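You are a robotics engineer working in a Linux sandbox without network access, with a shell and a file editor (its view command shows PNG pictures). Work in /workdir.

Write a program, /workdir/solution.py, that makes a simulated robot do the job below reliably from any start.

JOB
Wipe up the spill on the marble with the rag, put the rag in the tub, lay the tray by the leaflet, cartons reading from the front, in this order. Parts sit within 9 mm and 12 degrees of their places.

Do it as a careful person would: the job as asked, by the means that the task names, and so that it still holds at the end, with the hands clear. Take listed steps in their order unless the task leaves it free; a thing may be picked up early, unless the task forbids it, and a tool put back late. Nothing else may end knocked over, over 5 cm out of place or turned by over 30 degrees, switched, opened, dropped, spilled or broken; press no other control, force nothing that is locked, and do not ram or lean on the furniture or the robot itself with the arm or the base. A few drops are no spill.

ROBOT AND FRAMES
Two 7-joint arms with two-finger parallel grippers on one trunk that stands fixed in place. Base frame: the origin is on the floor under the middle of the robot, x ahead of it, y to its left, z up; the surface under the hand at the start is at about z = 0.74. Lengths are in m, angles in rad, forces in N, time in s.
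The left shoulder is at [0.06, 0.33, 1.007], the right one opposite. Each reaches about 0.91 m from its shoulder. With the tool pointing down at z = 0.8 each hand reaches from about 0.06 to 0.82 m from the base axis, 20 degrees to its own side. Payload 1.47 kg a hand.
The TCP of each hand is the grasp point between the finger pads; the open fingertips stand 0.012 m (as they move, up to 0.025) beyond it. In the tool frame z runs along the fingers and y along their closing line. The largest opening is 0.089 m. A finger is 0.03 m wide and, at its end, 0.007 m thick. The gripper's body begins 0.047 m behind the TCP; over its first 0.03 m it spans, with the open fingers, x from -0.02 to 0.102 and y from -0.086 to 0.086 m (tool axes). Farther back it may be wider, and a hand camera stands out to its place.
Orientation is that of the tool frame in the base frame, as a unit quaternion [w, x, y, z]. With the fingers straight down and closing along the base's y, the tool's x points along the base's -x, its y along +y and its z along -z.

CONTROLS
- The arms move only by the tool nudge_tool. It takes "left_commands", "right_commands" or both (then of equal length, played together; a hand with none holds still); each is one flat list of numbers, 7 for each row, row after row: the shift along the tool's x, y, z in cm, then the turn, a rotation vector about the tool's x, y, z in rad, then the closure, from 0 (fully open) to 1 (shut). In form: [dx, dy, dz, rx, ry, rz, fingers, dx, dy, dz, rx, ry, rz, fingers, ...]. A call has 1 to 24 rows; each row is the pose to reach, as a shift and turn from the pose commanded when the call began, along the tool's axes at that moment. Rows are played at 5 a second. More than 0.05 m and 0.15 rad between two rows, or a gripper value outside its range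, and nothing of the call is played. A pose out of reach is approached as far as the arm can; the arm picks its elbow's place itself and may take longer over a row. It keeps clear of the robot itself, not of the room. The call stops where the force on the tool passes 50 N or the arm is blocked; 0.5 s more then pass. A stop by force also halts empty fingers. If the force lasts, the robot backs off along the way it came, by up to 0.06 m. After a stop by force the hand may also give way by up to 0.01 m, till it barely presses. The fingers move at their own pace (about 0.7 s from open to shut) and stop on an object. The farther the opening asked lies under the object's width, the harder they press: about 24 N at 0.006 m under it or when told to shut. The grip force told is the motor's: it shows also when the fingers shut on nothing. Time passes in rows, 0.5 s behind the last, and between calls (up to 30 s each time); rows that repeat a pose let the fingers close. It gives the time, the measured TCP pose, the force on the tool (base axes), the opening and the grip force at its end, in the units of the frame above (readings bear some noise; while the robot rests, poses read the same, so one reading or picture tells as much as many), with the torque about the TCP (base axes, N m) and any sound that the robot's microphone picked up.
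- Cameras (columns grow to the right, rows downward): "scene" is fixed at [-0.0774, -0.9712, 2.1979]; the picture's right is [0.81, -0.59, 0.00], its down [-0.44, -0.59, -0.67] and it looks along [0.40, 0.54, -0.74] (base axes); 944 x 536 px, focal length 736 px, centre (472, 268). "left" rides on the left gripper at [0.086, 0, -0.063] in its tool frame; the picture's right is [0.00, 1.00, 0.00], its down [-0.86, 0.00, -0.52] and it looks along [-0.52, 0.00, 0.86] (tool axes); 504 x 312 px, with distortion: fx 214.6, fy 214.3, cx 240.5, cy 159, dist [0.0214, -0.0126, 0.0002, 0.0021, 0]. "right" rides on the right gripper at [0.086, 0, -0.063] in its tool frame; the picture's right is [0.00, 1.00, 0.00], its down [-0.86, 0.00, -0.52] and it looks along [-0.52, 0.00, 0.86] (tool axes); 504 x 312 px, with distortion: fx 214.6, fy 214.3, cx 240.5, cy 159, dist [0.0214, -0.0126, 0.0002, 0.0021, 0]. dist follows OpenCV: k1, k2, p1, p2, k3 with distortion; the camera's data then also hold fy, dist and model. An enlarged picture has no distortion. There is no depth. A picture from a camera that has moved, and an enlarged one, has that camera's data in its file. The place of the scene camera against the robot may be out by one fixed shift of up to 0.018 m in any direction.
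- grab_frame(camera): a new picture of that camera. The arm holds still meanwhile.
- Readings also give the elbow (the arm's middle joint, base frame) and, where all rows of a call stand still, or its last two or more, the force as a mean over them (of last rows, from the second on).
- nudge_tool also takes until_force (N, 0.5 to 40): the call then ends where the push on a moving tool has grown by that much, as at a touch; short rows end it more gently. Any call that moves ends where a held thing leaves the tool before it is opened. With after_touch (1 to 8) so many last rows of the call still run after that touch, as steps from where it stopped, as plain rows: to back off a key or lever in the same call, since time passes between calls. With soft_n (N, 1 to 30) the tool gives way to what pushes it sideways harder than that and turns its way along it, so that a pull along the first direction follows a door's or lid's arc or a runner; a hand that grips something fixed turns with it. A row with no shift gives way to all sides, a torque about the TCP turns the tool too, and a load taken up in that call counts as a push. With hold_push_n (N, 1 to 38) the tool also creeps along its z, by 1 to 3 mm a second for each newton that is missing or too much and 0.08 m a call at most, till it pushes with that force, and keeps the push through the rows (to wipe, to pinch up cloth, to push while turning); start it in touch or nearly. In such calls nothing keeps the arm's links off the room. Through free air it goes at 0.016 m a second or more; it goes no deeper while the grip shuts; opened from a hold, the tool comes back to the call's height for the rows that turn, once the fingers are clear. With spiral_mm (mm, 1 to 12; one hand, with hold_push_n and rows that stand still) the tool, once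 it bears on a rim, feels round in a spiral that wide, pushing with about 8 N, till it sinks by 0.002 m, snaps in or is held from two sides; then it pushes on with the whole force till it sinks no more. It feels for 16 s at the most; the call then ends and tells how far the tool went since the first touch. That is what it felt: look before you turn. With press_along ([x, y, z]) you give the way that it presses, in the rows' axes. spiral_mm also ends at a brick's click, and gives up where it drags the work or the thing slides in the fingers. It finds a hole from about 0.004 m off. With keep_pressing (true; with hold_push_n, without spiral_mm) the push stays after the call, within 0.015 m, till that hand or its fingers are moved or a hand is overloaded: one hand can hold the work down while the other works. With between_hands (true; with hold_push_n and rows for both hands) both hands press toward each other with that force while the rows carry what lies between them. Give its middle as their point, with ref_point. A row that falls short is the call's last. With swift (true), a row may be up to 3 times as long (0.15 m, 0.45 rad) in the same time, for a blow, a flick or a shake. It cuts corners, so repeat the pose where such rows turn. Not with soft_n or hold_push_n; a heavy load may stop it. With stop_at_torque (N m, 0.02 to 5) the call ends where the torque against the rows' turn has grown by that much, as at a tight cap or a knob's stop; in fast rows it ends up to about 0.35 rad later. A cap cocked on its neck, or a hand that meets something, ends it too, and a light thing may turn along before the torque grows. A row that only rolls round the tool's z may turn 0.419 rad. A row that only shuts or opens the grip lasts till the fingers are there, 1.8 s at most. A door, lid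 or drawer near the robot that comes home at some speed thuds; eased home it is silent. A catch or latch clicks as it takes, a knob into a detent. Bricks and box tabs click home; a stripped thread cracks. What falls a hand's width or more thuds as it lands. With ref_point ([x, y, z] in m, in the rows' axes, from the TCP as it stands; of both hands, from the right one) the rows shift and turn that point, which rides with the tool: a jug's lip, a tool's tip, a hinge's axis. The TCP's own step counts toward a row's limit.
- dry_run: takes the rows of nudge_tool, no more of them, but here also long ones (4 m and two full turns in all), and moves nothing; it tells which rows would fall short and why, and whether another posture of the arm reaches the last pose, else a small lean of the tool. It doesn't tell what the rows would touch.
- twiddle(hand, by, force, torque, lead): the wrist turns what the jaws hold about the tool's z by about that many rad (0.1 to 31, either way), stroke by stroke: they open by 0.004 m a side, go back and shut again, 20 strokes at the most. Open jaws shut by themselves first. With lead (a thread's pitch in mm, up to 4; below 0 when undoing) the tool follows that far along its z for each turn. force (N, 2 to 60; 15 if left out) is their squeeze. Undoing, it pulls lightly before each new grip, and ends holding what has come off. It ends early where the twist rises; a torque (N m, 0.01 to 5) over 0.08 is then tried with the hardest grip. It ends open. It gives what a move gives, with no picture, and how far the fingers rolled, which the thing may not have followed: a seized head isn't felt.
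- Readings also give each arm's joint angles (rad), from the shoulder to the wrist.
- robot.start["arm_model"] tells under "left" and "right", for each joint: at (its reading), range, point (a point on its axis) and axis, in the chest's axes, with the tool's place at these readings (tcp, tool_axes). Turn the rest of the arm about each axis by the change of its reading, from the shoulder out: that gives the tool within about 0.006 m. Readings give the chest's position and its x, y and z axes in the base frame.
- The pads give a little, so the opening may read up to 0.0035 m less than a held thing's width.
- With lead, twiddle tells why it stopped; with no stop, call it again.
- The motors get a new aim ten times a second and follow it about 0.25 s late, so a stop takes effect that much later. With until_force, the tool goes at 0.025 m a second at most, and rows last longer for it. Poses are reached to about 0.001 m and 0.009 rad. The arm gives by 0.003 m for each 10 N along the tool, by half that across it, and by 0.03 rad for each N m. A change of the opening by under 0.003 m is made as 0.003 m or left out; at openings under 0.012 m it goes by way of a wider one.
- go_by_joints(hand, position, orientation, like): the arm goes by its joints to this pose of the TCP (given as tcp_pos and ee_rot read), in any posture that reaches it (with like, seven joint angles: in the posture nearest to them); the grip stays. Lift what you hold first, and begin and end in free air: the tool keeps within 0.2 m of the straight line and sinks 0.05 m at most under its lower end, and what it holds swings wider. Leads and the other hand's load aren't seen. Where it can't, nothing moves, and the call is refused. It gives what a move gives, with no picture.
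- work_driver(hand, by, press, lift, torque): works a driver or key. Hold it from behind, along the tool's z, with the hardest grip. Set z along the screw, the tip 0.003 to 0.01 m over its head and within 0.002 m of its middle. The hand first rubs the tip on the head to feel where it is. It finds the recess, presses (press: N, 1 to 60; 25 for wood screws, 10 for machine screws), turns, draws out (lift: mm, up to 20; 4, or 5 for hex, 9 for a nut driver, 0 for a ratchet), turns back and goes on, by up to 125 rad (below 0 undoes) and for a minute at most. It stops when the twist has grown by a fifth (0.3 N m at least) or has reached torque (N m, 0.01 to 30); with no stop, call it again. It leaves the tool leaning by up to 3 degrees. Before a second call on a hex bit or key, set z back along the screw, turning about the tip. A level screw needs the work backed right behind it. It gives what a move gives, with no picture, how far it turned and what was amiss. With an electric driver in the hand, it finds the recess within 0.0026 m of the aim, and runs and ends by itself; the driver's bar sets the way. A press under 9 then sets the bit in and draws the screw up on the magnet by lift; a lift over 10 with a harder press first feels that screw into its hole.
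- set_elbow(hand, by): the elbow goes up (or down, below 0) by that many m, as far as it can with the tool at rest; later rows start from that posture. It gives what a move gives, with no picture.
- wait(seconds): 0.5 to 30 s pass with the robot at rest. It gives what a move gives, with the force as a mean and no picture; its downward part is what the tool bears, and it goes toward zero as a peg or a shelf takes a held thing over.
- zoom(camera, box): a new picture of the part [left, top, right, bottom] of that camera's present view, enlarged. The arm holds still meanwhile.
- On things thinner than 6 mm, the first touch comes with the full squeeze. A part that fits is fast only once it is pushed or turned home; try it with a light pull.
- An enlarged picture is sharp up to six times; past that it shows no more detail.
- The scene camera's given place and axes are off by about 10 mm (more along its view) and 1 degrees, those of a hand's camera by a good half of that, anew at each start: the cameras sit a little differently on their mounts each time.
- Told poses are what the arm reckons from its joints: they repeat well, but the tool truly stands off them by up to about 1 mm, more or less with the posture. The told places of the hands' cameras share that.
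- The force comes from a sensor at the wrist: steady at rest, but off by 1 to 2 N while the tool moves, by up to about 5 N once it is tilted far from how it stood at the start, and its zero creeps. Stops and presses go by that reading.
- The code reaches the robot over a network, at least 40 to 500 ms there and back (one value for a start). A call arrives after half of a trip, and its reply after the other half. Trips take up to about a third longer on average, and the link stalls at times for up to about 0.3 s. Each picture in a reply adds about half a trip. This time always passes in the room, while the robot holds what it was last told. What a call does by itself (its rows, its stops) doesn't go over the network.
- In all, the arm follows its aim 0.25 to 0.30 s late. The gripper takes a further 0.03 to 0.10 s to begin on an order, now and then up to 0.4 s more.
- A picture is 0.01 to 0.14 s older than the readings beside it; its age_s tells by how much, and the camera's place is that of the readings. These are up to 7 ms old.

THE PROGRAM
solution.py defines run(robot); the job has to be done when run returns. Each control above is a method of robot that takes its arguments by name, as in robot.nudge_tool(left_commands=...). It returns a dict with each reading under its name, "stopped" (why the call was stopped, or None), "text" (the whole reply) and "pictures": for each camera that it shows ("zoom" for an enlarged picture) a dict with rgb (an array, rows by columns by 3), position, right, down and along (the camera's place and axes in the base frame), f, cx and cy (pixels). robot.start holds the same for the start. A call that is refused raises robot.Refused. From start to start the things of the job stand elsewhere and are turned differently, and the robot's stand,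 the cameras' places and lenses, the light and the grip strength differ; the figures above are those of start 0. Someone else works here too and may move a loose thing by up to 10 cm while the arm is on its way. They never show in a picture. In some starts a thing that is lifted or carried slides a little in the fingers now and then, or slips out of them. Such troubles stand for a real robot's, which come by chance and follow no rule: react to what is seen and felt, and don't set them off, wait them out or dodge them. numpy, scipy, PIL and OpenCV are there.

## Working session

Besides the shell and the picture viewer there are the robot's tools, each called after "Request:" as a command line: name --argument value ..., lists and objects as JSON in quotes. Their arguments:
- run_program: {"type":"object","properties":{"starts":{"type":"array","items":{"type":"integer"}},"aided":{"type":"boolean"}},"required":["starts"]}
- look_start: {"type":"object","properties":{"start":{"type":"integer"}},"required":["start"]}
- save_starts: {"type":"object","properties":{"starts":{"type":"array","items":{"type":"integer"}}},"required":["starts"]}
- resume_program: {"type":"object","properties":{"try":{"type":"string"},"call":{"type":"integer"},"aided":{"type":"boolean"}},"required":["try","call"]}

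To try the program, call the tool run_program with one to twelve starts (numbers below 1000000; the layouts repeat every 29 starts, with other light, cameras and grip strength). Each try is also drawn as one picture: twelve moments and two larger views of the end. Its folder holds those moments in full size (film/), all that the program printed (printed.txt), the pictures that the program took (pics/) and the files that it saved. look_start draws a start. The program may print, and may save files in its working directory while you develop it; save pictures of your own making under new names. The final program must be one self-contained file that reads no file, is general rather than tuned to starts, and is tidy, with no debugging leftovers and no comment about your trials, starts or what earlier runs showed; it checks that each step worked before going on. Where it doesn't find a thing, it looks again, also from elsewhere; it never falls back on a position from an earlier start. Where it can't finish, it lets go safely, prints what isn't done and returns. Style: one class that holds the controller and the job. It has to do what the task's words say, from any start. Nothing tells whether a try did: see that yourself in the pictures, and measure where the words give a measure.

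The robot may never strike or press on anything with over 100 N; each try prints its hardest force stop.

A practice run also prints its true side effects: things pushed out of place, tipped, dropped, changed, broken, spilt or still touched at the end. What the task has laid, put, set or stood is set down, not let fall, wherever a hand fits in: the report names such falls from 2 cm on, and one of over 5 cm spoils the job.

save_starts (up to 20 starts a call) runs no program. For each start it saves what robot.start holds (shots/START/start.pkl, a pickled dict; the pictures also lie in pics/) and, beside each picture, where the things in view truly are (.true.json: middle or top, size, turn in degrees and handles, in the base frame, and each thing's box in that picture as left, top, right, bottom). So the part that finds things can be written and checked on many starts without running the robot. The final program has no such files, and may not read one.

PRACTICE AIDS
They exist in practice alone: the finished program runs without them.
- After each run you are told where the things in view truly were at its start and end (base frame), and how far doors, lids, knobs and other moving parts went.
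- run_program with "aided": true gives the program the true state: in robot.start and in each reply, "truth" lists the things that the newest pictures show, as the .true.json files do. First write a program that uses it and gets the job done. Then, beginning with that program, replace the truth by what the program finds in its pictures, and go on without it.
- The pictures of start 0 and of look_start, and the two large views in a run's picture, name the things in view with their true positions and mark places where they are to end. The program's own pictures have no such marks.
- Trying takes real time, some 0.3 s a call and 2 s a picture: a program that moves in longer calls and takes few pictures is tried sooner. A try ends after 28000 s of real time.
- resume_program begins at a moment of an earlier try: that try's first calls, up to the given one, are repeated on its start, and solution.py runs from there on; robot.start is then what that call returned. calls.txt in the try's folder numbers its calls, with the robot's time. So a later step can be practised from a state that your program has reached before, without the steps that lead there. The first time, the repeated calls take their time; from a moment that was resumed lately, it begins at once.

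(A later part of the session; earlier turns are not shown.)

Request:
run_program --starts '[2,3,4,7,16,23]' --aided true

```text
start 2: the program ran to its end; ended at 200 s after 119 calls; force stops 0; side effects: none; picture: runs/032_start2/film.png
truly, at the start (base frame, m): rag middle [0.558, -0.352, 0.751], its own corners [[0.521, -0.287, 0.743], [0.513, -0.304, 0.745], [0.494, -0.304, 0.743], [0.511, -0.291, 0.758]], 30% lying open; tub top [0.728, -0.4, 0.744], turned -90.0 degrees; guest tray middle [0.599, 0.081, 0.748], turned -90.0 degrees; dental kit carton middle [0.451, 0.293, 0.749], turned -97.0 degrees; comb carton middle [0.548, 0.388, 0.749], turned -71.0 degrees; soap carton middle [0.737, 0.453, 0.749], turned -77.0 degrees; shower cap carton middle [0.673, 0.265, 0.749], turned -90.0 degrees; sewing kit carton middle [0.657, 0.336, 0.749], turned -89.0 degrees; shampoo bottle middle [0.501, -0.261, 0.769], turned -94.0 degrees; conditioner bottle middle [0.625, -0.179, 0.769], turned 114.0 degrees; bath gel bottle middle [0.683, -0.264, 0.769], turned 76.0 degrees
truly, at the end (base frame, m): rag middle [0.558, -0.352, 0.751], its own corners [[0.521, -0.287, 0.743], [0.513, -0.304, 0.745], [0.494, -0.304, 0.743], [0.511, -0.291, 0.758]], 30% lying open; tub top [0.728, -0.4, 0.744], turned -90.0 degrees; guest tray middle [0.599, 0.081, 0.748], turned -90.0 degrees; dental kit carton middle [0.592, 0.06, 0.752], turned -90.0 degrees; comb carton middle [0.542, 0.095, 0.757], turned -88.0 degrees; soap carton middle [0.737, 0.453, 0.749], turned -77.0 degrees; shower cap carton middle [0.673, 0.265, 0.749], turned -90.0 degrees; sewing kit carton middle [0.657, 0.336, 0.749], turned -89.0 degrees; shampoo bottle middle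 [0.501, -0.261, 0.769], turned -94.0 degrees; conditioner bottle middle [0.625, -0.179, 0.769], turned 114.0 degrees; bath gel bottle middle [0.683, -0.264, 0.769], turned 76.0 degrees
done: finding the things
done: wiping up the spill
done: putting the rag in the tub
DROPPED comb -0.085 0.006
roll -49/90 DRAG comb True
roll -49/90 stopped, because the comb could not be brought to its place; not done: laying the tray
TRUE -90.0 dental -1,2 0 t0 | comb -36,-2 2 t90 | sewing -344,14 1 t0 | shower -206,30 0 t0 | soap -327,94 13 t0 | bath g 451,132  t0 | condit 366,26  t0 | shampo 448,-146  t0
NEAR [] cal [np.float64(0.19), np.float64(0.28)] calls 119 pics 46 sim 199.5 real 215

start 3: the program ran to its end; ended at 163 s after 96 calls; force stops 0; side effects: none; picture: runs/032_start3/film.png
truly, at the start (base frame, m): rag middle [0.558, -0.302, 0.751], its own corners [[0.521, -0.237, 0.743], [0.513, -0.254, 0.745], [0.494, -0.254, 0.743], [0.511, -0.241, 0.758]], 30% lying open; tub top [0.728, -0.35, 0.744], turned -90.0 degrees; guest tray middle [0.597, 0.093, 0.748], turned -83.0 degrees; dental kit carton middle [0.471, 0.381, 0.749], turned -59.0 degrees; comb carton middle [0.579, 0.367, 0.749], turned -98.0 degrees; soap carton middle [0.731, 0.482, 0.749], turned -115.0 degrees; shower cap carton middle [0.655, 0.3, 0.749], turned -109.0 degrees; sewing kit carton middle [0.683, 0.403, 0.749], turned -86.0 degrees; shampoo bottle middle [0.647, -0.139, 0.769], turned 106.0 degrees; conditioner bottle middle [0.696, -0.135, 0.769], turned -108.0 degrees; bath gel bottle middle [0.816, -0.188, 0.769], turned 80.0 degrees
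truly, at the end (base frame, m): rag middle [0.558, -0.302, 0.751], its own corners [[0.521, -0.237, 0.743], [0.513, -0.254, 0.745], [0.494, -0.254, 0.743], [0.511, -0.241, 0.758]], 30% lying open; guest tray middle [0.597, 0.093, 0.748], turned -83.0 degrees; dental kit carton middle [0.591, 0.069, 0.752], turned -83.0 degrees; comb carton middle [0.539, 0.093, 0.757], turned -83.0 degrees; soap carton middle [0.731, 0.482, 0.749], turned -115.0 degrees; shower cap carton middle [0.655, 0.3, 0.749], turned -109.0 degrees; sewing kit carton middle [0.683, 0.403, 0.749], turned -86.0 degrees; shampoo bottle middle [0.647, -0.139, 0.769], turned 106.0 degrees; conditioner bottle middle [0.696, -0.135, 0.769], turned -108.0 degrees; bath gel bottle middle [0.816, -0.188, 0.769], turned 80.0 degrees
done: finding the things
done: wiping up the spill
done: putting the rag in the tub
DROPPED comb -0.085 0.006
roll -49/90 DRAG comb True
roll -49/90 stopped, because the comb could not be brought to its place; not done: laying the tray
TRUE -83.0 dental 1,-0 0 t0 | comb -29,-3 0 t90 | sewing -386,79 -3 t0 | shower -220,39 -26 t0 | soap -325,136 -32 t0 | bath g 412,231  t0 | condit 344,70  t0 | shampo 342,-27  t0
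NEAR [] cal [np.float64(0.2), np.float64(0.29)] calls 96 pics 41 sim 163.2 real 169

start 4: the program ran to its end; ended at 414 s after 238 calls; force stops 0; side effects: none; picture: runs/032_start4/film.png
truly, at the start (base frame, m): rag middle [0.558, -0.302, 0.751], its own corners [[0.521, -0.237, 0.743], [0.513, -0.254, 0.745], [0.494, -0.254, 0.743], [0.511, -0.241, 0.758]], 30% lying open; tub top [0.728, -0.35, 0.744], turned -90.0 degrees; guest tray middle [0.612, 0.095, 0.748], turned -86.0 degrees; dental kit carton middle [0.403, 0.386, 0.749], turned -54.0 degrees; comb carton middle [0.527, 0.386, 0.749], turned -77.0 degrees; soap carton middle [0.7, 0.536, 0.749], turned -30.0 degrees; shower cap carton middle [0.618, 0.334, 0.749], turned 43.0 degrees; sewing kit carton middle [0.684, 0.443, 0.749], turned -93.0 degrees; shampoo bottle middle [0.659, -0.111, 0.769], turned 172.0 degrees; conditioner bottle middle [0.744, 0.084, 0.769], turned 124.0 degrees; bath gel bottle middle [0.749, -0.114, 0.769], turned -141.0 degrees
truly, at the end (base frame, m): 
done: finding the things
done: wiping up the spill
done: putting the rag in the tub
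DROPPED comb -0.085 0.011
DROPPED comb -0.023 -0.009
roll -90/90 TIP roll 90/90 TIP DROPPED comb -0.085 -0.007
stopped, because the comb is nowhere to be seen; not done: laying the tray
TRUE -87.0 dental 1,2 1 t0 | comb -8,-37 1 t1 | sewing -435,45 -6 t0 | shower -262,-26 130 t0 | soap -393,66 57 t0 | bath g 320,173  t0 | condit 122,130  t0 | shampo 312,-13  t0
NEAR ['88:notthere comb', '154:looks comb 3 ', '205:looks comb 4 FAIL'] cal [np.float64(0.15), np.float64(0.24)] calls 238 pics 102 sim 414.2 real 426

start 7: the program ran to its end; ended at 328 s after 182 calls; force stops 0; side effects: none; picture: runs/032_start7/film.png
truly, at the start (base frame, m): rag middle [0.558, -0.302, 0.751], its own corners [[0.521, -0.237, 0.743], [0.513, -0.254, 0.745], [0.494, -0.254, 0.743], [0.511, -0.241, 0.758]], 30% lying open; tub top [0.745, -0.251, 0.744], turned 86.0 degrees; guest tray middle [0.596, 0.087, 0.748], turned -87.0 degrees; dental kit carton middle [0.429, 0.394, 0.749], turned -78.0 degrees; comb carton middle [0.556, 0.367, 0.749], turned -77.0 degrees; soap carton middle [0.739, 0.483, 0.749], turned -117.0 degrees; shower cap carton middle [0.678, 0.31, 0.749], turned -114.0 degrees; sewing kit carton middle [0.661, 0.398, 0.749], turned -88.0 degrees; shampoo bottle middle [0.781, -0.106, 0.769], turned -161.0 degrees; conditioner bottle middle [0.752, 0.224, 0.769], turned -48.0 degrees; bath gel bottle middle [0.727, -0.091, 0.769], turned 63.0 degrees
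truly, at the end (base frame, m): rag middle [0.558, -0.302, 0.751], its own corners [[0.521, -0.237, 0.743], [0.513, -0.254, 0.745], [0.494, -0.254, 0.743], [0.511, -0.241, 0.758]], 30% lying open; guest tray middle [0.596, 0.087, 0.748], turned -87.0 degrees; dental kit carton middle [0.648, 0.112, 0.757], turned -86.0 degrees; comb carton middle [0.556, 0.367, 0.749], turned -77.0 degrees; soap carton middle [0.739, 0.483, 0.749], turned -117.0 degrees; shower cap carton middle [0.678, 0.31, 0.749], turned -114.0 degrees; sewing kit carton middle [0.661, 0.398, 0.749], turned -88.0 degrees; shampoo bottle middle [0.781, -0.106, 0.769], turned -161.0 degrees; conditioner bottle middle [0.752, 0.224, 0.769], turned -48.0 degrees; bath gel bottle middle [0.727, -0.091, 0.769], turned 63.0 degrees
done: finding the things
done: wiping up the spill
done: putting the rag in the tub
DROPPED dental kit 0.085 0.003
roll -37/90 roll 37/90 DRAG dental kit True
roll -26/90 roll 90/90 TIP DROPPED dental kit 0.085 -0.009
stopped, because the dental kit is nowhere to be seen; not done: laying the tray
TRUE -87.0 dental -44,62 1 t90 | comb -304,30 10 t0 | sewing -396,37 -1 t0 | shower -240,50 -27 t0 | soap -343,120 -30 t0 | bath g 291,170  t0 | condit -23,163  t0 | shampo 308,127  t0
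NEAR ['80:notthere dental', '139:looks dental 4 FAIL'] cal [np.float64(0.2), np.float64(0.23)] calls 182 pics 85 sim 327.7 real 348

start 16: the program ran to its end; ended at 401 s after 238 calls; force stops 0; side effects: none; picture: runs/032_start16/film.png
truly, at the start (base frame, m): rag middle [0.558, -0.352, 0.751], its own corners [[0.521, -0.287, 0.743], [0.513, -0.304, 0.745], [0.494, -0.304, 0.743], [0.511, -0.291, 0.758]], 30% lying open; tub top [0.728, -0.4, 0.744], turned -90.0 degrees; guest tray middle [0.599, 0.049, 0.748], turned -106.0 degrees; dental kit carton middle [0.476, 0.365, 0.749], turned -82.0 degrees; comb carton middle [0.571, 0.384, 0.749], turned -110.0 degrees; soap carton middle [0.76, 0.331, 0.749], turned 179.0 degrees; shower cap carton middle [0.674, 0.263, 0.749], turned -88.0 degrees; sewing kit carton middle [0.669, 0.359, 0.749], turned -84.0 degrees; shampoo bottle middle [0.495, -0.176, 0.769], turned -155.0 degrees; conditioner bottle middle [0.756, -0.02, 0.769], turned 16.0 degrees; bath gel bottle middle [0.744, -0.27, 0.769], turned -112.0 degrees
truly, at the end (base frame, m): rag middle [0.558, -0.352, 0.751], its own corners [[0.521, -0.287, 0.743], [0.513, -0.304, 0.745], [0.494, -0.304, 0.743], [0.511, -0.291, 0.758]], 30% lying open; tub top [0.728, -0.4, 0.744], turned -90.0 degrees; guest tray middle [0.599, 0.049, 0.748], turned -106.0 degrees; dental kit carton middle [0.397, 0.14, 0.754], turned -63.0 degrees; comb carton middle [0.571, 0.384, 0.749], turned -110.0 degrees; soap carton middle [0.76, 0.331, 0.749], turned 179.0 degrees; shower cap carton middle [0.674, 0.263, 0.749], turned -88.0 degrees; sewing kit carton middle [0.669, 0.359, 0.749], turned -84.0 degrees; shampoo bottle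 middle [0.495, -0.176, 0.769], turned -155.0 degrees; conditioner bottle middle [0.756, -0.02, 0.769], turned 16.0 degrees; bath gel bottle middle [0.744, -0.27, 0.769], turned -112.0 degrees
done: finding the things
done: wiping up the spill
done: putting the rag in the tub
DROPPED dental kit -0.085 -0.003
roll 37/90 DRAG dental kit True
roll -90/90 TIP roll -90/90 TIP roll -90/90 TIP DROPPED dental kit -0.085 0.009
roll -37/90 roll -37/90 DRAG dental kit True
roll -37/90 DRAG dental kit True
roll -37/90 roll 90/90 TIP roll 90/90 stopped, because the dental kit could not be brought to its place; not done: laying the tray
TRUE -106.0 dental -54,-211 43 t90 | comb -336,-64 -4 t0 | sewing -406,-62 22 t0 | shower -248,-31 18 t0 | soap -270,33 -75 t0 | bath g 373,275  t0 | condit 129,170  t0 | shampo 351,-86  t0
NEAR ['76:looks dental 3 ', '78:notthere dental', '181:notthere dental', '218:looks dental 4 '] cal [np.float64(0.37), np.float64(0.23)] calls 238 pics 95 sim 401.3 real 417

start 23: the program ran to its end; ended at 133 s after 74 calls; force stops 0; side effects: none; picture: runs/032_start23/film.png
truly, at the start (base frame, m): rag middle [0.558, -0.302, 0.751], its own corners [[0.521, -0.237, 0.743], [0.513, -0.254, 0.745], [0.494, -0.254, 0.743], [0.511, -0.241, 0.758]], 30% lying open; tub top [0.728, -0.35, 0.744], turned -90.0 degrees; guest tray middle [0.57, 0.121, 0.748], turned -88.0 degrees; dental kit carton middle [0.428, 0.407, 0.749], turned -111.0 degrees; comb carton middle [0.541, 0.424, 0.749], turned -89.0 degrees; soap carton middle [0.775, 0.485, 0.749], turned -77.0 degrees; shower cap carton middle [0.714, 0.201, 0.749], turned -77.0 degrees; sewing kit carton middle [0.675, 0.404, 0.749], turned -137.0 degrees; shampoo bottle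 middle [0.583, -0.133, 0.769], turned -122.0 degrees; conditioner bottle middle [0.792, 0.222, 0.769], turned -8.0 degrees; bath gel bottle middle [0.791, -0.207, 0.769], turned 95.0 degrees; tub middle [0.728, -0.35, 0.76], turned -90.0 degrees
truly, at the end (base frame, m): rag middle [0.558, -0.302, 0.751], its own corners [[0.521, -0.237, 0.743], [0.513, -0.254, 0.745], [0.494, -0.254, 0.743], [0.511, -0.241, 0.758]], 30% lying open; guest tray middle [0.57, 0.121, 0.748], turned -88.0 degrees; dental kit carton middle [0.509, 0.12, 0.757], turned -88.0 degrees; comb carton middle [0.541, 0.424, 0.749], turned -89.0 degrees; soap carton middle [0.775, 0.485, 0.749], turned -77.0 degrees; shower cap carton middle [0.714, 0.201, 0.749], turned -77.0 degrees; sewing kit carton middle [0.675, 0.404, 0.749], turned -137.0 degrees; shampoo bottle middle [0.583, -0.133, 0.769], turned -122.0 degrees; conditioner bottle middle [0.792, 0.222, 0.769], turned -8.0 degrees
done: finding the things
done: wiping up the spill
done: putting the rag in the tub
DROPPED dental kit -0.085 0.003
roll 49/90 roll 49/90 DRAG dental kit True
roll 49/90 stopped, because the dental kit could not be brought to its place; not done: laying the tray
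TRUE -88.0 dental -23,-52 0 t90 | comb -326,37 -1 t0 | sewing -368,71 -49 t0 | shower -97,103 11 t0 | soap -312,174 11 t0 | bath g 442,257  t0 | condit 13,225  t0 | shampo 360,-44  t0
NEAR [] cal [np.float64(0.24), np.float64(0.18)] calls 74 pics 35 sim 132.9 real 141
```

```bash
cd /workdir && cat dev/rl.py; grep -v "swing\|find\|locate .* \(tray\|tub\|rag\|soap\|sew\|show\|sham\|cond\|bath\)" runs/032_start16/spy.txt | cut -c1-170 | sed -n '5,60p'
```

```text
"""replay of logged pictures: load(run) -> list of entries with .view()"""
import sys,pickle,glob,cv2,numpy as np
sys.path.insert(0,'/workdir/dev')
import sol
from sol import *
_TN = {'tray': 'guest tray', 'tub': 'tub', 'rag': 'rag', 'leaflet': 'leaflet'}
def tn(n): return _TN.get(n, n + (' bottle' if KIND[n] == 'bottle' else ' carton'))
def tpose(e,n):
    t=e['truth'].get(tn(n))
    if t:
        c=t.get('centre',t.get('top')); p=resting(n,c,np.radians(t.get('yaw',0)))
        if n in PLACES: p[2,3]=c[2]
        return p
class R:
    start={}
def load(run):
    d=glob.glob('/workdir/runs/'+run)[0]; L=pickle.load(open(d+'/log.pkl','rb')); out={}
    F=sorted([f for f in glob.glob(d+'/pics/*.png') if '/000_' not in f],key=lambda f:int(f.split('/')[-1].split('_')[0]))
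    assert len(F)==len(L['log']),(len(F),len(L['log']))
    for e,f in zip(L['log'],F):
        e['file']=f; e['L']=L; e['run']=d.split('/')[-1]; out[e['n']]=e
    return out
def job(e):
    j=TrayJob(R); j.mount=e['L']['mount']; j.white=e['L']['white']; j.things=dict(e['things']); h=e['hand']
    j.state={h+'_tcp_pos':e['tool'][:3,3],h+'_ee_rot':np.roll(Rotation.from_matrix(e['tool'][:3,:3]).as_quat(),1),h+'_opening':e['opening']}
    j.held=e['held'] and SimpleNamespace(**e['held'])
    v=j.develop(h,dict(e['pic'],rgb=cv2.imread(e['file'])[...,::-1].copy()))
    return j,v
def sheet(ims,cols,w=400,f='/workdir/tmp/a.png'):
    ims=[cv2.resize(i,(w,int(w*0.62)),interpolation=cv2.INTER_AREA) for i in ims]
    while len(ims)%cols: ims.append(ims[0]*0)
    cv2.imwrite(f,np.vstack([np.hstack(ims[i:i+cols]) for i in range(0,len(ims),cols)])[...,::-1])
def draw(im,v,pts,col): cv2.polylines(im,[np.round(outline(v,pts)*16).astype(np.int32)],True,col,1,cv2.LINE_AA,4)
def text(im,s,y=16): cv2.putText(im,s,(4,y),0,0.55,(0,0,0),3); cv2.putText(im,s,(4,y),0,0.55,(255,255,0),1)
if __name__=='__main__':
    # rl.py run name n n n ... : pictures with the sightings of name ('-' for none)
    ims=[]
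    for a in sys.argv[1:]:
        run,name,ns=a.split(':'); E=load(run); name=[k for k in KIND if k.startswith(name)] if name else None
        for n in ns.split(','):
            e=E[int(n)]; j,v=job(e); im=(255*(v.rgb/255.)**0.8).astype(np.uint8); s=''
            cv2.drawContours(im,cv2.findContours((~v.valid).astype(np.uint8),cv2.RETR_LIST,cv2.CHAIN_APPROX_NONE)[0],-1,(120,0,0),1)
            if name:
                k=name[0]
                cv2.drawContours(im,cv2.findContours(colour_mask(v,k,0).astype(np.uint8),cv2.RETR_LIST,cv2.CHAIN_APPROX_NONE)[0],-1,(0,200,255),1)
                for p,ag in j.sightings(v,k,0.1)[:2]:
                    draw(im,v,extent(k,p),(255,0,0)); s+=' %.2f/%.2f'%(ag,share_seen(v,extent(k,p)))
                    if KIND[k] in LOGO: s+='P' if read_print(v,k,p) is not None else 'x'
            text(im,n+s); ims.append(im)
    sheet(ims,4)
[31 49s r52] camera right 5 [ 0.2  1.4  5.3  0.5 -1.8 -8.7] [145. 137. 124.] [np.float64(0.37), np.float64(0.23)]
[49 74s r80]   locate left dental kit at [0.475 0.365] err [-1.1  0. ] 0.4 tilt 0
[49 74s r80] pick dental kit left [ 0.473  0.38   0.771  1.718 -0.   ] -> [ 0.587  0.046  0.774  1.291 -0.   ] cost 0.2
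[56 86s r90]   picked True 0.0271 [0.51, 0.248, -0.604, 2.438, 0.284, 0.518, -1.754]
[58 91s r95] ROLLDROP dental kit -0.085 -0.003
[60 93s r97]   release dental kit [0.52  0.101 0.841 1.287 0.004]
[67 102s r107]   locate left dental kit NO
[70 106s r111]   locate left dental kit NO
[73 111s r116]   locate left dental kit NO
[76 117s r122]   locate left dental kit at [0.497 0.09 ] err [ 2.6 -1.2] -0.7 tilt 90 PROPPED z 0.756/0.754 tilt 37
[76 117s r122] ROLLED 37
[76 117s r122] NEAR looks dental 3 
[76 117s r122] DRAG dental kit ('left', array([ 0.502,  0.088,  0.796,  3.142, -0.   ]), array([-0.014,  0.005, -0.003,  0.   ,  0.   ]))
[78 122s r127] NEAR notthere dental
[82 124s r135]   locate left dental kit at [0.493 0.091] err [-0.9 -0.4] 179.5 tilt 90 LYING PROPPED z 0.754/0.754 tilt 90
[82 124s r135] ROLLED -90
[82 124s r135] pick dental kit left [ 0.493  0.091  0.782  1.249 -0.   ] -> [ 0.4    0.14   0.782  2.82  -0.   ] cost 0.9
[89 138s r145]   picked True 0.0177 [0.742, 0.384, -0.237, 2.14, 0.145, 0.634, -1.491]
[94 148s r156]   touch 8.4 above aim z 0.7826 [0.0, -0.3, 0.9]
[94 148s r156] TIP [0.4  0.14] [0.88, 0.108, -0.36, 2.543, 0.082, 0.497, 0.129]
[101 161s r169]   locate left dental kit at [0.399 0.143] err [-1.4 -0.3] -179.6 tilt 90 LYING PROPPED z 0.754/0.754 tilt 90
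[101 161s r169] ROLLED -90
[101 161s r170] pick dental kit left [ 0.399  0.143  0.782  2.817 -0.   ] -> [ 0.4    0.14   0.782  2.817 -0.   ] cost 0.0
[108 172s r179]   picked True 0.0177 [0.602, 0.094, -0.094, 2.553, 0.014, 0.49, 0.168]
[113 180s r188]   touch 8.3 above aim z 0.7825 [0.2, -0.4, 0.3]
[113 180s r188] TIP [0.4  0.14] [0.6, 0.103, -0.086, 2.541, 0.012, 0.497, 0.185]
[120 192s r200]   locate left dental kit at [0.4   0.141] err [-1.1  0.1] -180.0 tilt 90 LYING PROPPED z 0.754/0.754 tilt 90
[120 192s r200] ROLLED -90
[120 192s r200] pick dental kit right [ 0.4    0.141  0.782  2.81  -0.   ] -> [ 0.4    0.14   0.782  4.381 -0.   ] cost 0.5
[128 208s r213]   picked True 0.0177 [0.38, 0.731, 0.668, 1.735, -0.569, 0.878, 1.632]
[133 219s r222]   touch 8.2 above aim z 0.7824 [0.2, 0.2, 0.3]
[133 219s r222] TIP [0.4  0.14] [0.206, 0.862, 0.915, 1.717, -0.805, 0.979, 0.192]
[140 235s r238]   locate left dental kit at [0.38  0.149] err [-1.4  0.5] 0.3 tilt 0
[140 235s r238] pick dental kit left [ 0.375  0.134  0.771  4.385 -0.   ] -> [ 0.587  0.044  0.774  1.294 -0.   ] cost 0.3
[147 246s r246]   picked True 0.0276 [0.168, 0.093, 0.377, 2.615, -0.091, 0.438, 1.869]
[150 255s r256] ROLLDROP dental kit -0.085 0.009
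[152 257s r258]   release dental kit [ 0.523  0.068  0.84   1.253 -0.   ]
[158 266s r266]   locate left dental kit at [0.543 0.046] err [3.1 0.1] 179.0 tilt 90 PROPPED z 0.759/0.757 tilt 37
[158 266s r266] ROLLED -37
[160 266s r269]   locate left dental kit at [0.543 0.046] err [3. 0.] 179.0 tilt 90 PROPPED z 0.759/0.757 tilt 37
[160 266s r269] ROLLED -37
[160 266s r269] DRAG dental kit ('left', array([ 0.548,  0.044,  0.799,  3.142, -0.   ]), array([ 0.014, -0.005, -0.003,  0.   ,  0.   ]))
[165 278s r278]   touch 2.3 above aim z 0.7950 [0.2, -0.5, 0.8]
[171 286s r286]   locate left dental kit NO
[173 286s r290]   locate left dental kit NO
[176 291s r295]   locate left dental kit NO
[179 296s r301]   locate left dental kit at [0.555 0.04 ] err [ 2.5 -1. ] 179.6 tilt 90 PROPPED z 0.759/0.757 tilt 37
[179 296s r301] ROLLED -37
[179 296s r301] DRAG dental kit ('left', array([ 0.561,  0.038,  0.799,  3.142, -0.   ]), array([-0.014,  0.005, -0.003,  0.   ,  0.   ]))
[181 300s r304] NEAR notthere dental
[185 302s r311]   locate left dental kit NO
[188 307s r317]   locate left dental kit NO
[191 312s r323]   locate left dental kit at [0.555 0.04 ] err [ 2.1 -0.7] 179.6 tilt 90 PROPPED z 0.759/0.757 tilt 37
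[191 312s r323] ROLLED -37
[191 312s r326] pick dental kit left [ 0.553  0.073  0.777  1.214 -0.   ] -> [ 0.37   0.14   0.771  3.142 -0.   ] cost 6.8
[201 334s r342]   picked False 0.0336 [-0.344, 0.611, 0.977, 1.81, -0.583, 1.037, -1.066]
```

```bash
cd /workdir && ls && cat mk.sh && wc -l src/*.py dev/spy.py && cat src/a_head.py
```

```text
dev
mk.sh
pics
runs
shots
solution.py
src
start0
tmp
#!/bin/sh
# ./mk.sh final | lay | wipe | all
cd /workdir; cat src/a_head.py src/b_see.py src/c_geom.py src/d_job.py > dev/sol.py
cp dev/sol.py solution.py
case "$1" in
 final) ;;
 lay) cat dev/spy.py >> solution.py; echo "WIPE, LAY, LIMIT = False, True, ${2:-650}" >> solution.py;;
 drop) cat dev/spy.py >> solution.py; echo "WIPE, LAY, LIMIT, DROP, SEED = False, True, ${2:-900}, 0.4, ${3:-0}" >> solution.py;;
 ragdrop) cat dev/spy.py >> solution.py; echo "WIPE, LAY, LIMIT, RAGDROP, SEED = True, False, ${2:-400}, 1, ${3:-0}" >> solution.py;;
 slide) cat dev/spy.py >> solution.py; echo "WIPE, LAY, LIMIT, SLID, SEED = False, True, ${2:-900}, 0.7, ${3:-0}" >> solution.py;;
 wedge) cat dev/spy.py >> solution.py; echo "WIPE, LAY, LIMIT, WEDGE, SEED = False, True, ${2:-900}, 1, ${3:-0}" >> solution.py;;
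 roll) cat dev/spy.py >> solution.py; echo "WIPE, LAY, LIMIT, ROLL, SEED = False, True, ${2:-500}, 3, ${3:-0}" >> solution.py;;
 wipe) cat dev/spy.py >> solution.py; echo "WIPE, LAY, LIMIT = True, False, ${2:-330}" >> solution.py;;
 *) cat dev/spy.py >> solution.py; echo "WIPE, LAY, LIMIT = True, True, ${2:-1000}" >> solution.py;;
esac
python -c "import solution" && wc -l src/*.py | tr '\n' ' '
   260 src/a_head.py
   359 src/b_see.py
   260 src/c_geom.py
   933 src/d_job.py
   164 dev/spy.py
  1976 total
"""Wipe up the spill, put the rag in the tub, and lay the guest tray as its leaflet shows."""
import itertools
from types import SimpleNamespace

import cv2
import numpy as np
from scipy.optimize import least_squares, linprog
from scipy.spatial.transform import Rotation

PI = np.pi
TABLE = 0.74

# The robot. A tool pose is (x, y, z, yaw, lean): the jaws close along a level line, at yaw = pi the
# hand's camera is on the far side, and a lean above 0 raises the camera.
SIDE = {"left": 1, "right": -1}
SHOULDER = {hand: np.array([0.06, 0.33 * side, 1.007]) for hand, side in SIDE.items()}
CAMERA = np.array([0.086, 0.0, -0.063])
WRIST = 0.247
WIDEST = 0.0887
TIP_BY_OPENING = ([0.0, 0.022, 0.036, 0.052, 0.062, WIDEST], [0.0244, 0.0254, 0.0244, 0.0225, 0.0207, 0.0122])

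# The things: their sizes by kind, and for each its kind and colour (hue, its spread, least saturation).
SIZE = {"long": (0.19, 0.028, 0.018), "small": (0.052, 0.053, 0.018), "bottle": (0.023, 0.023, 0.058),
        "tray": (0.284, 0.178, 0.016), "tub": (0.18, 0.16, 0.04), "rag": (0.115, 0.115, 0.024),
        "leaflet": (0.42, 0.193, 0.265)}
KIND = {"tray": "tray", "tub": "tub", "rag": "rag", "leaflet": "leaflet", "dental kit": "long", "comb": "long",
        "sewing kit": "small", "shower cap": "small", "soap": "small",
        "bath gel": "bottle", "conditioner": "bottle", "shampoo": "bottle"}
COLOUR = {"tray": (224, 35, 0.08), "tub": (8, 9, 0.4), "rag": (62, 10, 0.6), "spill": (35, 9, 0.4),
          "comb": (262, 16, 0.22), "sewing kit": (145, 28, 0.24), "shower cap": (21, 11, 0.28),
          "soap": (228, 16, 0.36), "bath gel": (40, 10, 0.42), "conditioner": (340, 20, 0.2),
          "shampoo": (88, 16, 0.32)}
LOGO = {"long": (-0.0595, 0.0035, 0.0054), "small": (0.0, 0.0125, 0.0056)}    # x, y and radius of the printed ring
SLIDE = {"long": 0.0115, "small": 0.0115, "bottle": 0.034, "tray": 0.0}      # how far it can slide down in the fingers
TRAY_FLOOR = 0.003
TIPPED = np.radians(43)                                                      # a long carton on its side then falls flat

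# The leaflet's plan, in the order of its steps: places on the tray, x to the right and y to the back.
PLACES = {"dental kit": (0.022, -0.0087), "comb": (0.022, -0.055),
          "sewing kit": (0.089, 0.044), "shower cap": (0.022, 0.044), "soap": (-0.045, 0.044),
          "bath gel": (-0.106, -0.048), "conditioner": (-0.106, 0.0), "shampoo": (-0.106, 0.048)}
FRONT = -PI / 2                                                              # yaw of what reads from the robot
SKEW = np.radians(20)                                                        # a tray turned farther is set square
# Coloured patches of the leaflet's print: from its middle to the right, and up its face from the foot.
PRINT = [("soap", 0.113, 0.081), ("shower cap", 0.146, 0.081), ("sewing kit", 0.180, 0.081), ("comb", 0.142, 0.037),
         ("comb", -0.028, 0.050), ("soap", -0.024, 0.078), ("shower cap", 0.002, 0.069), ("sewing kit", 0.025, 0.061)]
LEAFLET_SLOPE = np.radians(54)


def wrap(angle, period=2 * PI):
    return (angle + period / 2) % period - period / 2


def frame(position=(0, 0, 0), yaw=0.0, pitch=0.0):
    """A 4 x 4 pose, turned about z and then about its own y."""
    c, s, cp, sp = np.cos(yaw), np.sin(yaw), np.cos(pitch), np.sin(pitch)
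    x, y, z = position
    return np.array([[c * cp, -s, c * sp, x], [s * cp, c, s * sp, y], [-sp, 0, cp, z], [0, 0, 0, 1.0]])


def about_x(roll):
    c, s = np.cos(roll), np.sin(roll)
    return np.array([[1, 0, 0, 0], [0, c, -s, 0], [0, s, c, 0], [0, 0, 0, 1.0]])


def yaw_of(pose):
    return np.arctan2(-pose[0, 1], pose[1, 1]) if abs(pose[2, 1]) < 0.95 else np.arctan2(pose[1, 0], pose[0, 0])


def roll_of(name, pose):
    """How far a long carton is rolled about its length, as against a rim or onto its side; 0 if by little or none."""
    roll = np.arctan2(pose[2, 1], pose[2, 2])
    return roll if KIND[name] == "long" and abs(roll) > 0.4 else 0.0


def on_side(name, pose):
    return abs(roll_of(name, pose)) > 1.3


def tool_frame(pose):
    return frame(pose[:3], pose[3], PI + pose[4])


def tool_pose(matrix):
    return np.array([*matrix[:3, 3], yaw_of(matrix), np.arctan2(matrix[2, 0], -matrix[2, 2])])


def apply(pose, points):
    return np.asarray(points) @ pose[:3, :3].T + pose[:3, 3]


def carried(poses, points):
    """The points of a frame as they lie under each of its poses."""
    return points @ poses[:, :3, :3].transpose(0, 2, 1) + poses[:, None, :3, 3]


def resting(name, xy, yaw=0.0, floor=TABLE):
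    """The pose of a thing's middle when it stands upright at xy."""
    return frame((xy[0], xy[1], floor + SIZE[KIND[name]][2] / 2), yaw)


def gap(a, b):
    """How far apart two poses are, seen from above."""
    return np.linalg.norm(a[:2, 3] - b[:2, 3])


def ring(length, width, radius, z, steps=5):
    """The outline of a level rectangle with round corners."""
    points = []
    for k, (i, j) in enumerate(((1, 1), (-1, 1), (-1, -1), (1, -1))):
        for a in np.linspace(k * PI / 2, (k + 1) * PI / 2, steps if radius else 1):
            points.append((i * (length / 2 - radius) + radius * np.cos(a),
                           j * (width / 2 - radius) + radius * np.sin(a), z))
    return np.array(points)


def circle(radius, z):
    angles = np.linspace(0, 2 * PI, 20, endpoint=False)
    return np.c_[radius * np.cos(angles), radius * np.sin(angles), np.full(20, z)]


def block(*ranges):
    """All combinations of these values, a row each."""
    return np.array(list(itertools.product(*ranges)), float)


# Points that span what is seen of each kind in its own colour; of a bottle that is the body under the black cap.
HULL = {kind: block(*[(-s / 2, s / 2) for s in SIZE[kind]]) for kind in ("long", "small", "rag")}
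HULL["tray"] = np.r_[ring(0.284, 0.178, 0.028, 0.0065), ring(0.272, 0.166, 0.022, -0.008)]
HULL["tub"] = np.r_[ring(0.18, 0.16, 0.01, 0.02), ring(0.176, 0.156, 0.01, -0.02)]
HULL["bottle"] = np.r_[circle(0.0115, -0.029), circle(0.0115, 0.01), circle(0.008, 0.0155)]
CAP = np.r_[circle(0.0096, 0.0155), circle(0.0096, 0.029)]
LID = circle(0.0072, 0.029)                                                  # the coloured disc on the cap


def tip_length(opening):
    return np.interp(opening, *TIP_BY_OPENING)


def finger_blocks(opening):
    """Convex pieces, in the tool frame, that hold the fingers and their links."""
    tip, half = tip_length(opening), opening / 2
    pieces = []
    for s in (-1, 1):
        def level(z, width, inner, outer):
            return block((-width, width), (s * inner, s * outer), (z,))
        knuckle = level(tip - 0.036, 0.016, half, half + 0.017)
        root = level(tip - 0.062, 0.017, max(half - 0.018, 0), half + 0.03)
        pieces += [np.r_[level(tip, 0.015, half, half + 0.007), level(tip - 0.018, 0.015, half, half + 0.009), knuckle],
                   np.r_[knuckle, root]]
    return pieces


def project(view, points):
    local = (np.asarray(points) - view.position) @ view.axes
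    return view.centre + view.f * local[..., :2] / np.maximum(local[..., 2:], 0.005)


def unproject(view, pixels, z):
    """Where the sight lines through these pixels meet the level z."""
    flat = (np.asarray(pixels, float) - view.centre) / view.f
    rays = np.concatenate([flat, np.ones_like(flat[..., :1])], -1) @ view.axes.T
    return view.position + rays * (z - view.position[2]) / np.minimum(rays[..., 2:], -0.05)


def sample(image, pixels):
    """The image's values at these pixels; 0 outside it."""
    grid = np.asarray(pixels, np.float32)
    values = cv2.remap(image.astype(np.float32), grid.reshape(-1, grid.shape[-2], 2), None, cv2.INTER_LINEAR)
    return values.reshape(grid.shape[:-1] + image.shape[2:])


def outline(view, points):
    return cv2.convexHull(np.clip(project(view, points), -1e4, 1e4).astype(np.float32))[:, 0]


def painted(view, points):
    """The mask of the pixels that the hull of these points covers."""
    mask = np.zeros(view.rgb.shape[:2], np.uint8)
    cv2.fillConvexPoly(mask, np.round(outline(view, points) * 16).astype(np.int32), 1, shift=4)
    return mask > 0


def morph(mask, operation, radius):
    kernel = cv2.getStructuringElement(cv2.MORPH_ELLIPSE, (2 * radius + 1,) * 2)
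    return cv2.morphologyEx(mask.astype(np.uint8), operation, kernel) > 0


def blur(image, sigma):
    return cv2.GaussianBlur(image.astype(np.float32), (0, 0), sigma)


def blobs(mask, least):
    """The connected parts of a mask, largest first."""
    count, labels, stats, _ = cv2.connectedComponentsWithStats(mask.astype(np.uint8))
    order = sorted(range(1, count), key=lambda k: -stats[k, 4])
    return [labels == k for k in order[:12] if stats[k, 4] >= least]


def pixels_of(mask):
    return np.argwhere(mask)[:, ::-1].astype(float)


def straighten(picture):
    """A picture without distortion, with the camera's place as it is told."""
    rgb, f, cx, cy = picture["rgb"], picture["f"], picture["cx"] - 0.5, picture["cy"] - 0.5
    valid = np.ones(rgb.shape[:2], np.uint8)
    if picture.get("dist") is not None:
        lens, ideal = (np.array([[f, 0, cx], [0, fy, cy], [0, 0, 1]]) for fy in (picture.get("fy", f), f))
        maps = cv2.initUndistortRectifyMap(lens, np.array(picture["dist"]), None, ideal, rgb.shape[1::-1], cv2.CV_32FC1)
        rgb = cv2.remap(rgb, *maps, cv2.INTER_LINEAR, borderMode=cv2.BORDER_REPLICATE)
        valid = cv2.remap(valid, *maps, cv2.INTER_NEAREST)
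    axes = np.array([picture["right"], picture["down"], picture["along"]]).T
    return SimpleNamespace(rgb=rgb, valid=valid > 0, f=f, centre=np.array([cx, cy]),
                           position=np.array(picture["position"]), axes=axes)


def remount(view, mount):
    """The view as it is when the camera sits off its told place by mount (shift and turn in its own axes)."""
    return SimpleNamespace(**{**vars(view), "position": view.position + view.axes @ mount[:3],
                              "axes": view.axes @ Rotation.from_rotvec(mount[3:]).as_matrix()})


def add_colours(view, white):
    """Adds hue, saturation, brightness and brightness against the surroundings; white is the marble's colour."""
    view.balanced = blur(view.rgb, 0.7) / white.astype(np.float32) + 0.01
    view.hue, view.saturation, view.value = cv2.split(cv2.cvtColor(view.balanced, cv2.COLOR_RGB2HSV))
    plain = (view.valid & (view.saturation < 0.2) & (view.value > 0.4))[::4, ::4]
    spread = 0.035 * view.f / 4 / (view.position[2] - TABLE)
    around = (blur(view.value[::4, ::4] * plain, spread) + 0.01) / (blur(plain, spread) + 0.01)
    view.shade = view.value / cv2.resize(around, view.value.shape[::-1])
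    view.logarithm = np.log(view.balanced + 0.08)
    view.inner = morph(np.pad(view.valid, 1), cv2.MORPH_ERODE, 3)[1:-1, 1:-1]
    view.masks = {}
    return view


def marble_colour(views):
    """The colour that this camera gives to the marble, which fills most of these views."""
    pixels = np.concatenate([blur(v.rgb, 1.5)[v.valid][::7] for v in views]) + 1
    tint = np.log(pixels / pixels.mean(1, keepdims=True))
    for tolerance in (np.inf, 0.08, 0.03):
        near = abs(tint - np.median(tint, 0)).max(1) < tolerance
        pixels, tint = pixels[near], tint[near]
    return np.exp(np.median(tint, 0)) * np.median(pixels.mean(1))


def colour_mask(view, name, level=0):
    """The pixels in a thing's colour; the higher levels also take in paler ones, as under a sheen."""
    if (name, level) not in view.masks:
        if name in COLOUR:
            hue, spread, least = COLOUR[name]
            mask = (abs(wrap(view.hue - hue, 360)) < spread) & (view.saturation > least * (1, 0.75, 0.5, 0.2)[level])
            mask &= view.shade > 0.1
            if name == "tray":
                mask = morph(mask & (view.saturation < 0.26) & (view.shade > 0.55), cv2.MORPH_OPEN, 1)
        else:
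            mask = (view.shade < (0.3, 0.42, 0.56)[level]) & (view.value * view.saturation < 0.07)
        view.masks[name, level] = mask & view.valid
    return view.masks[name, level]
```

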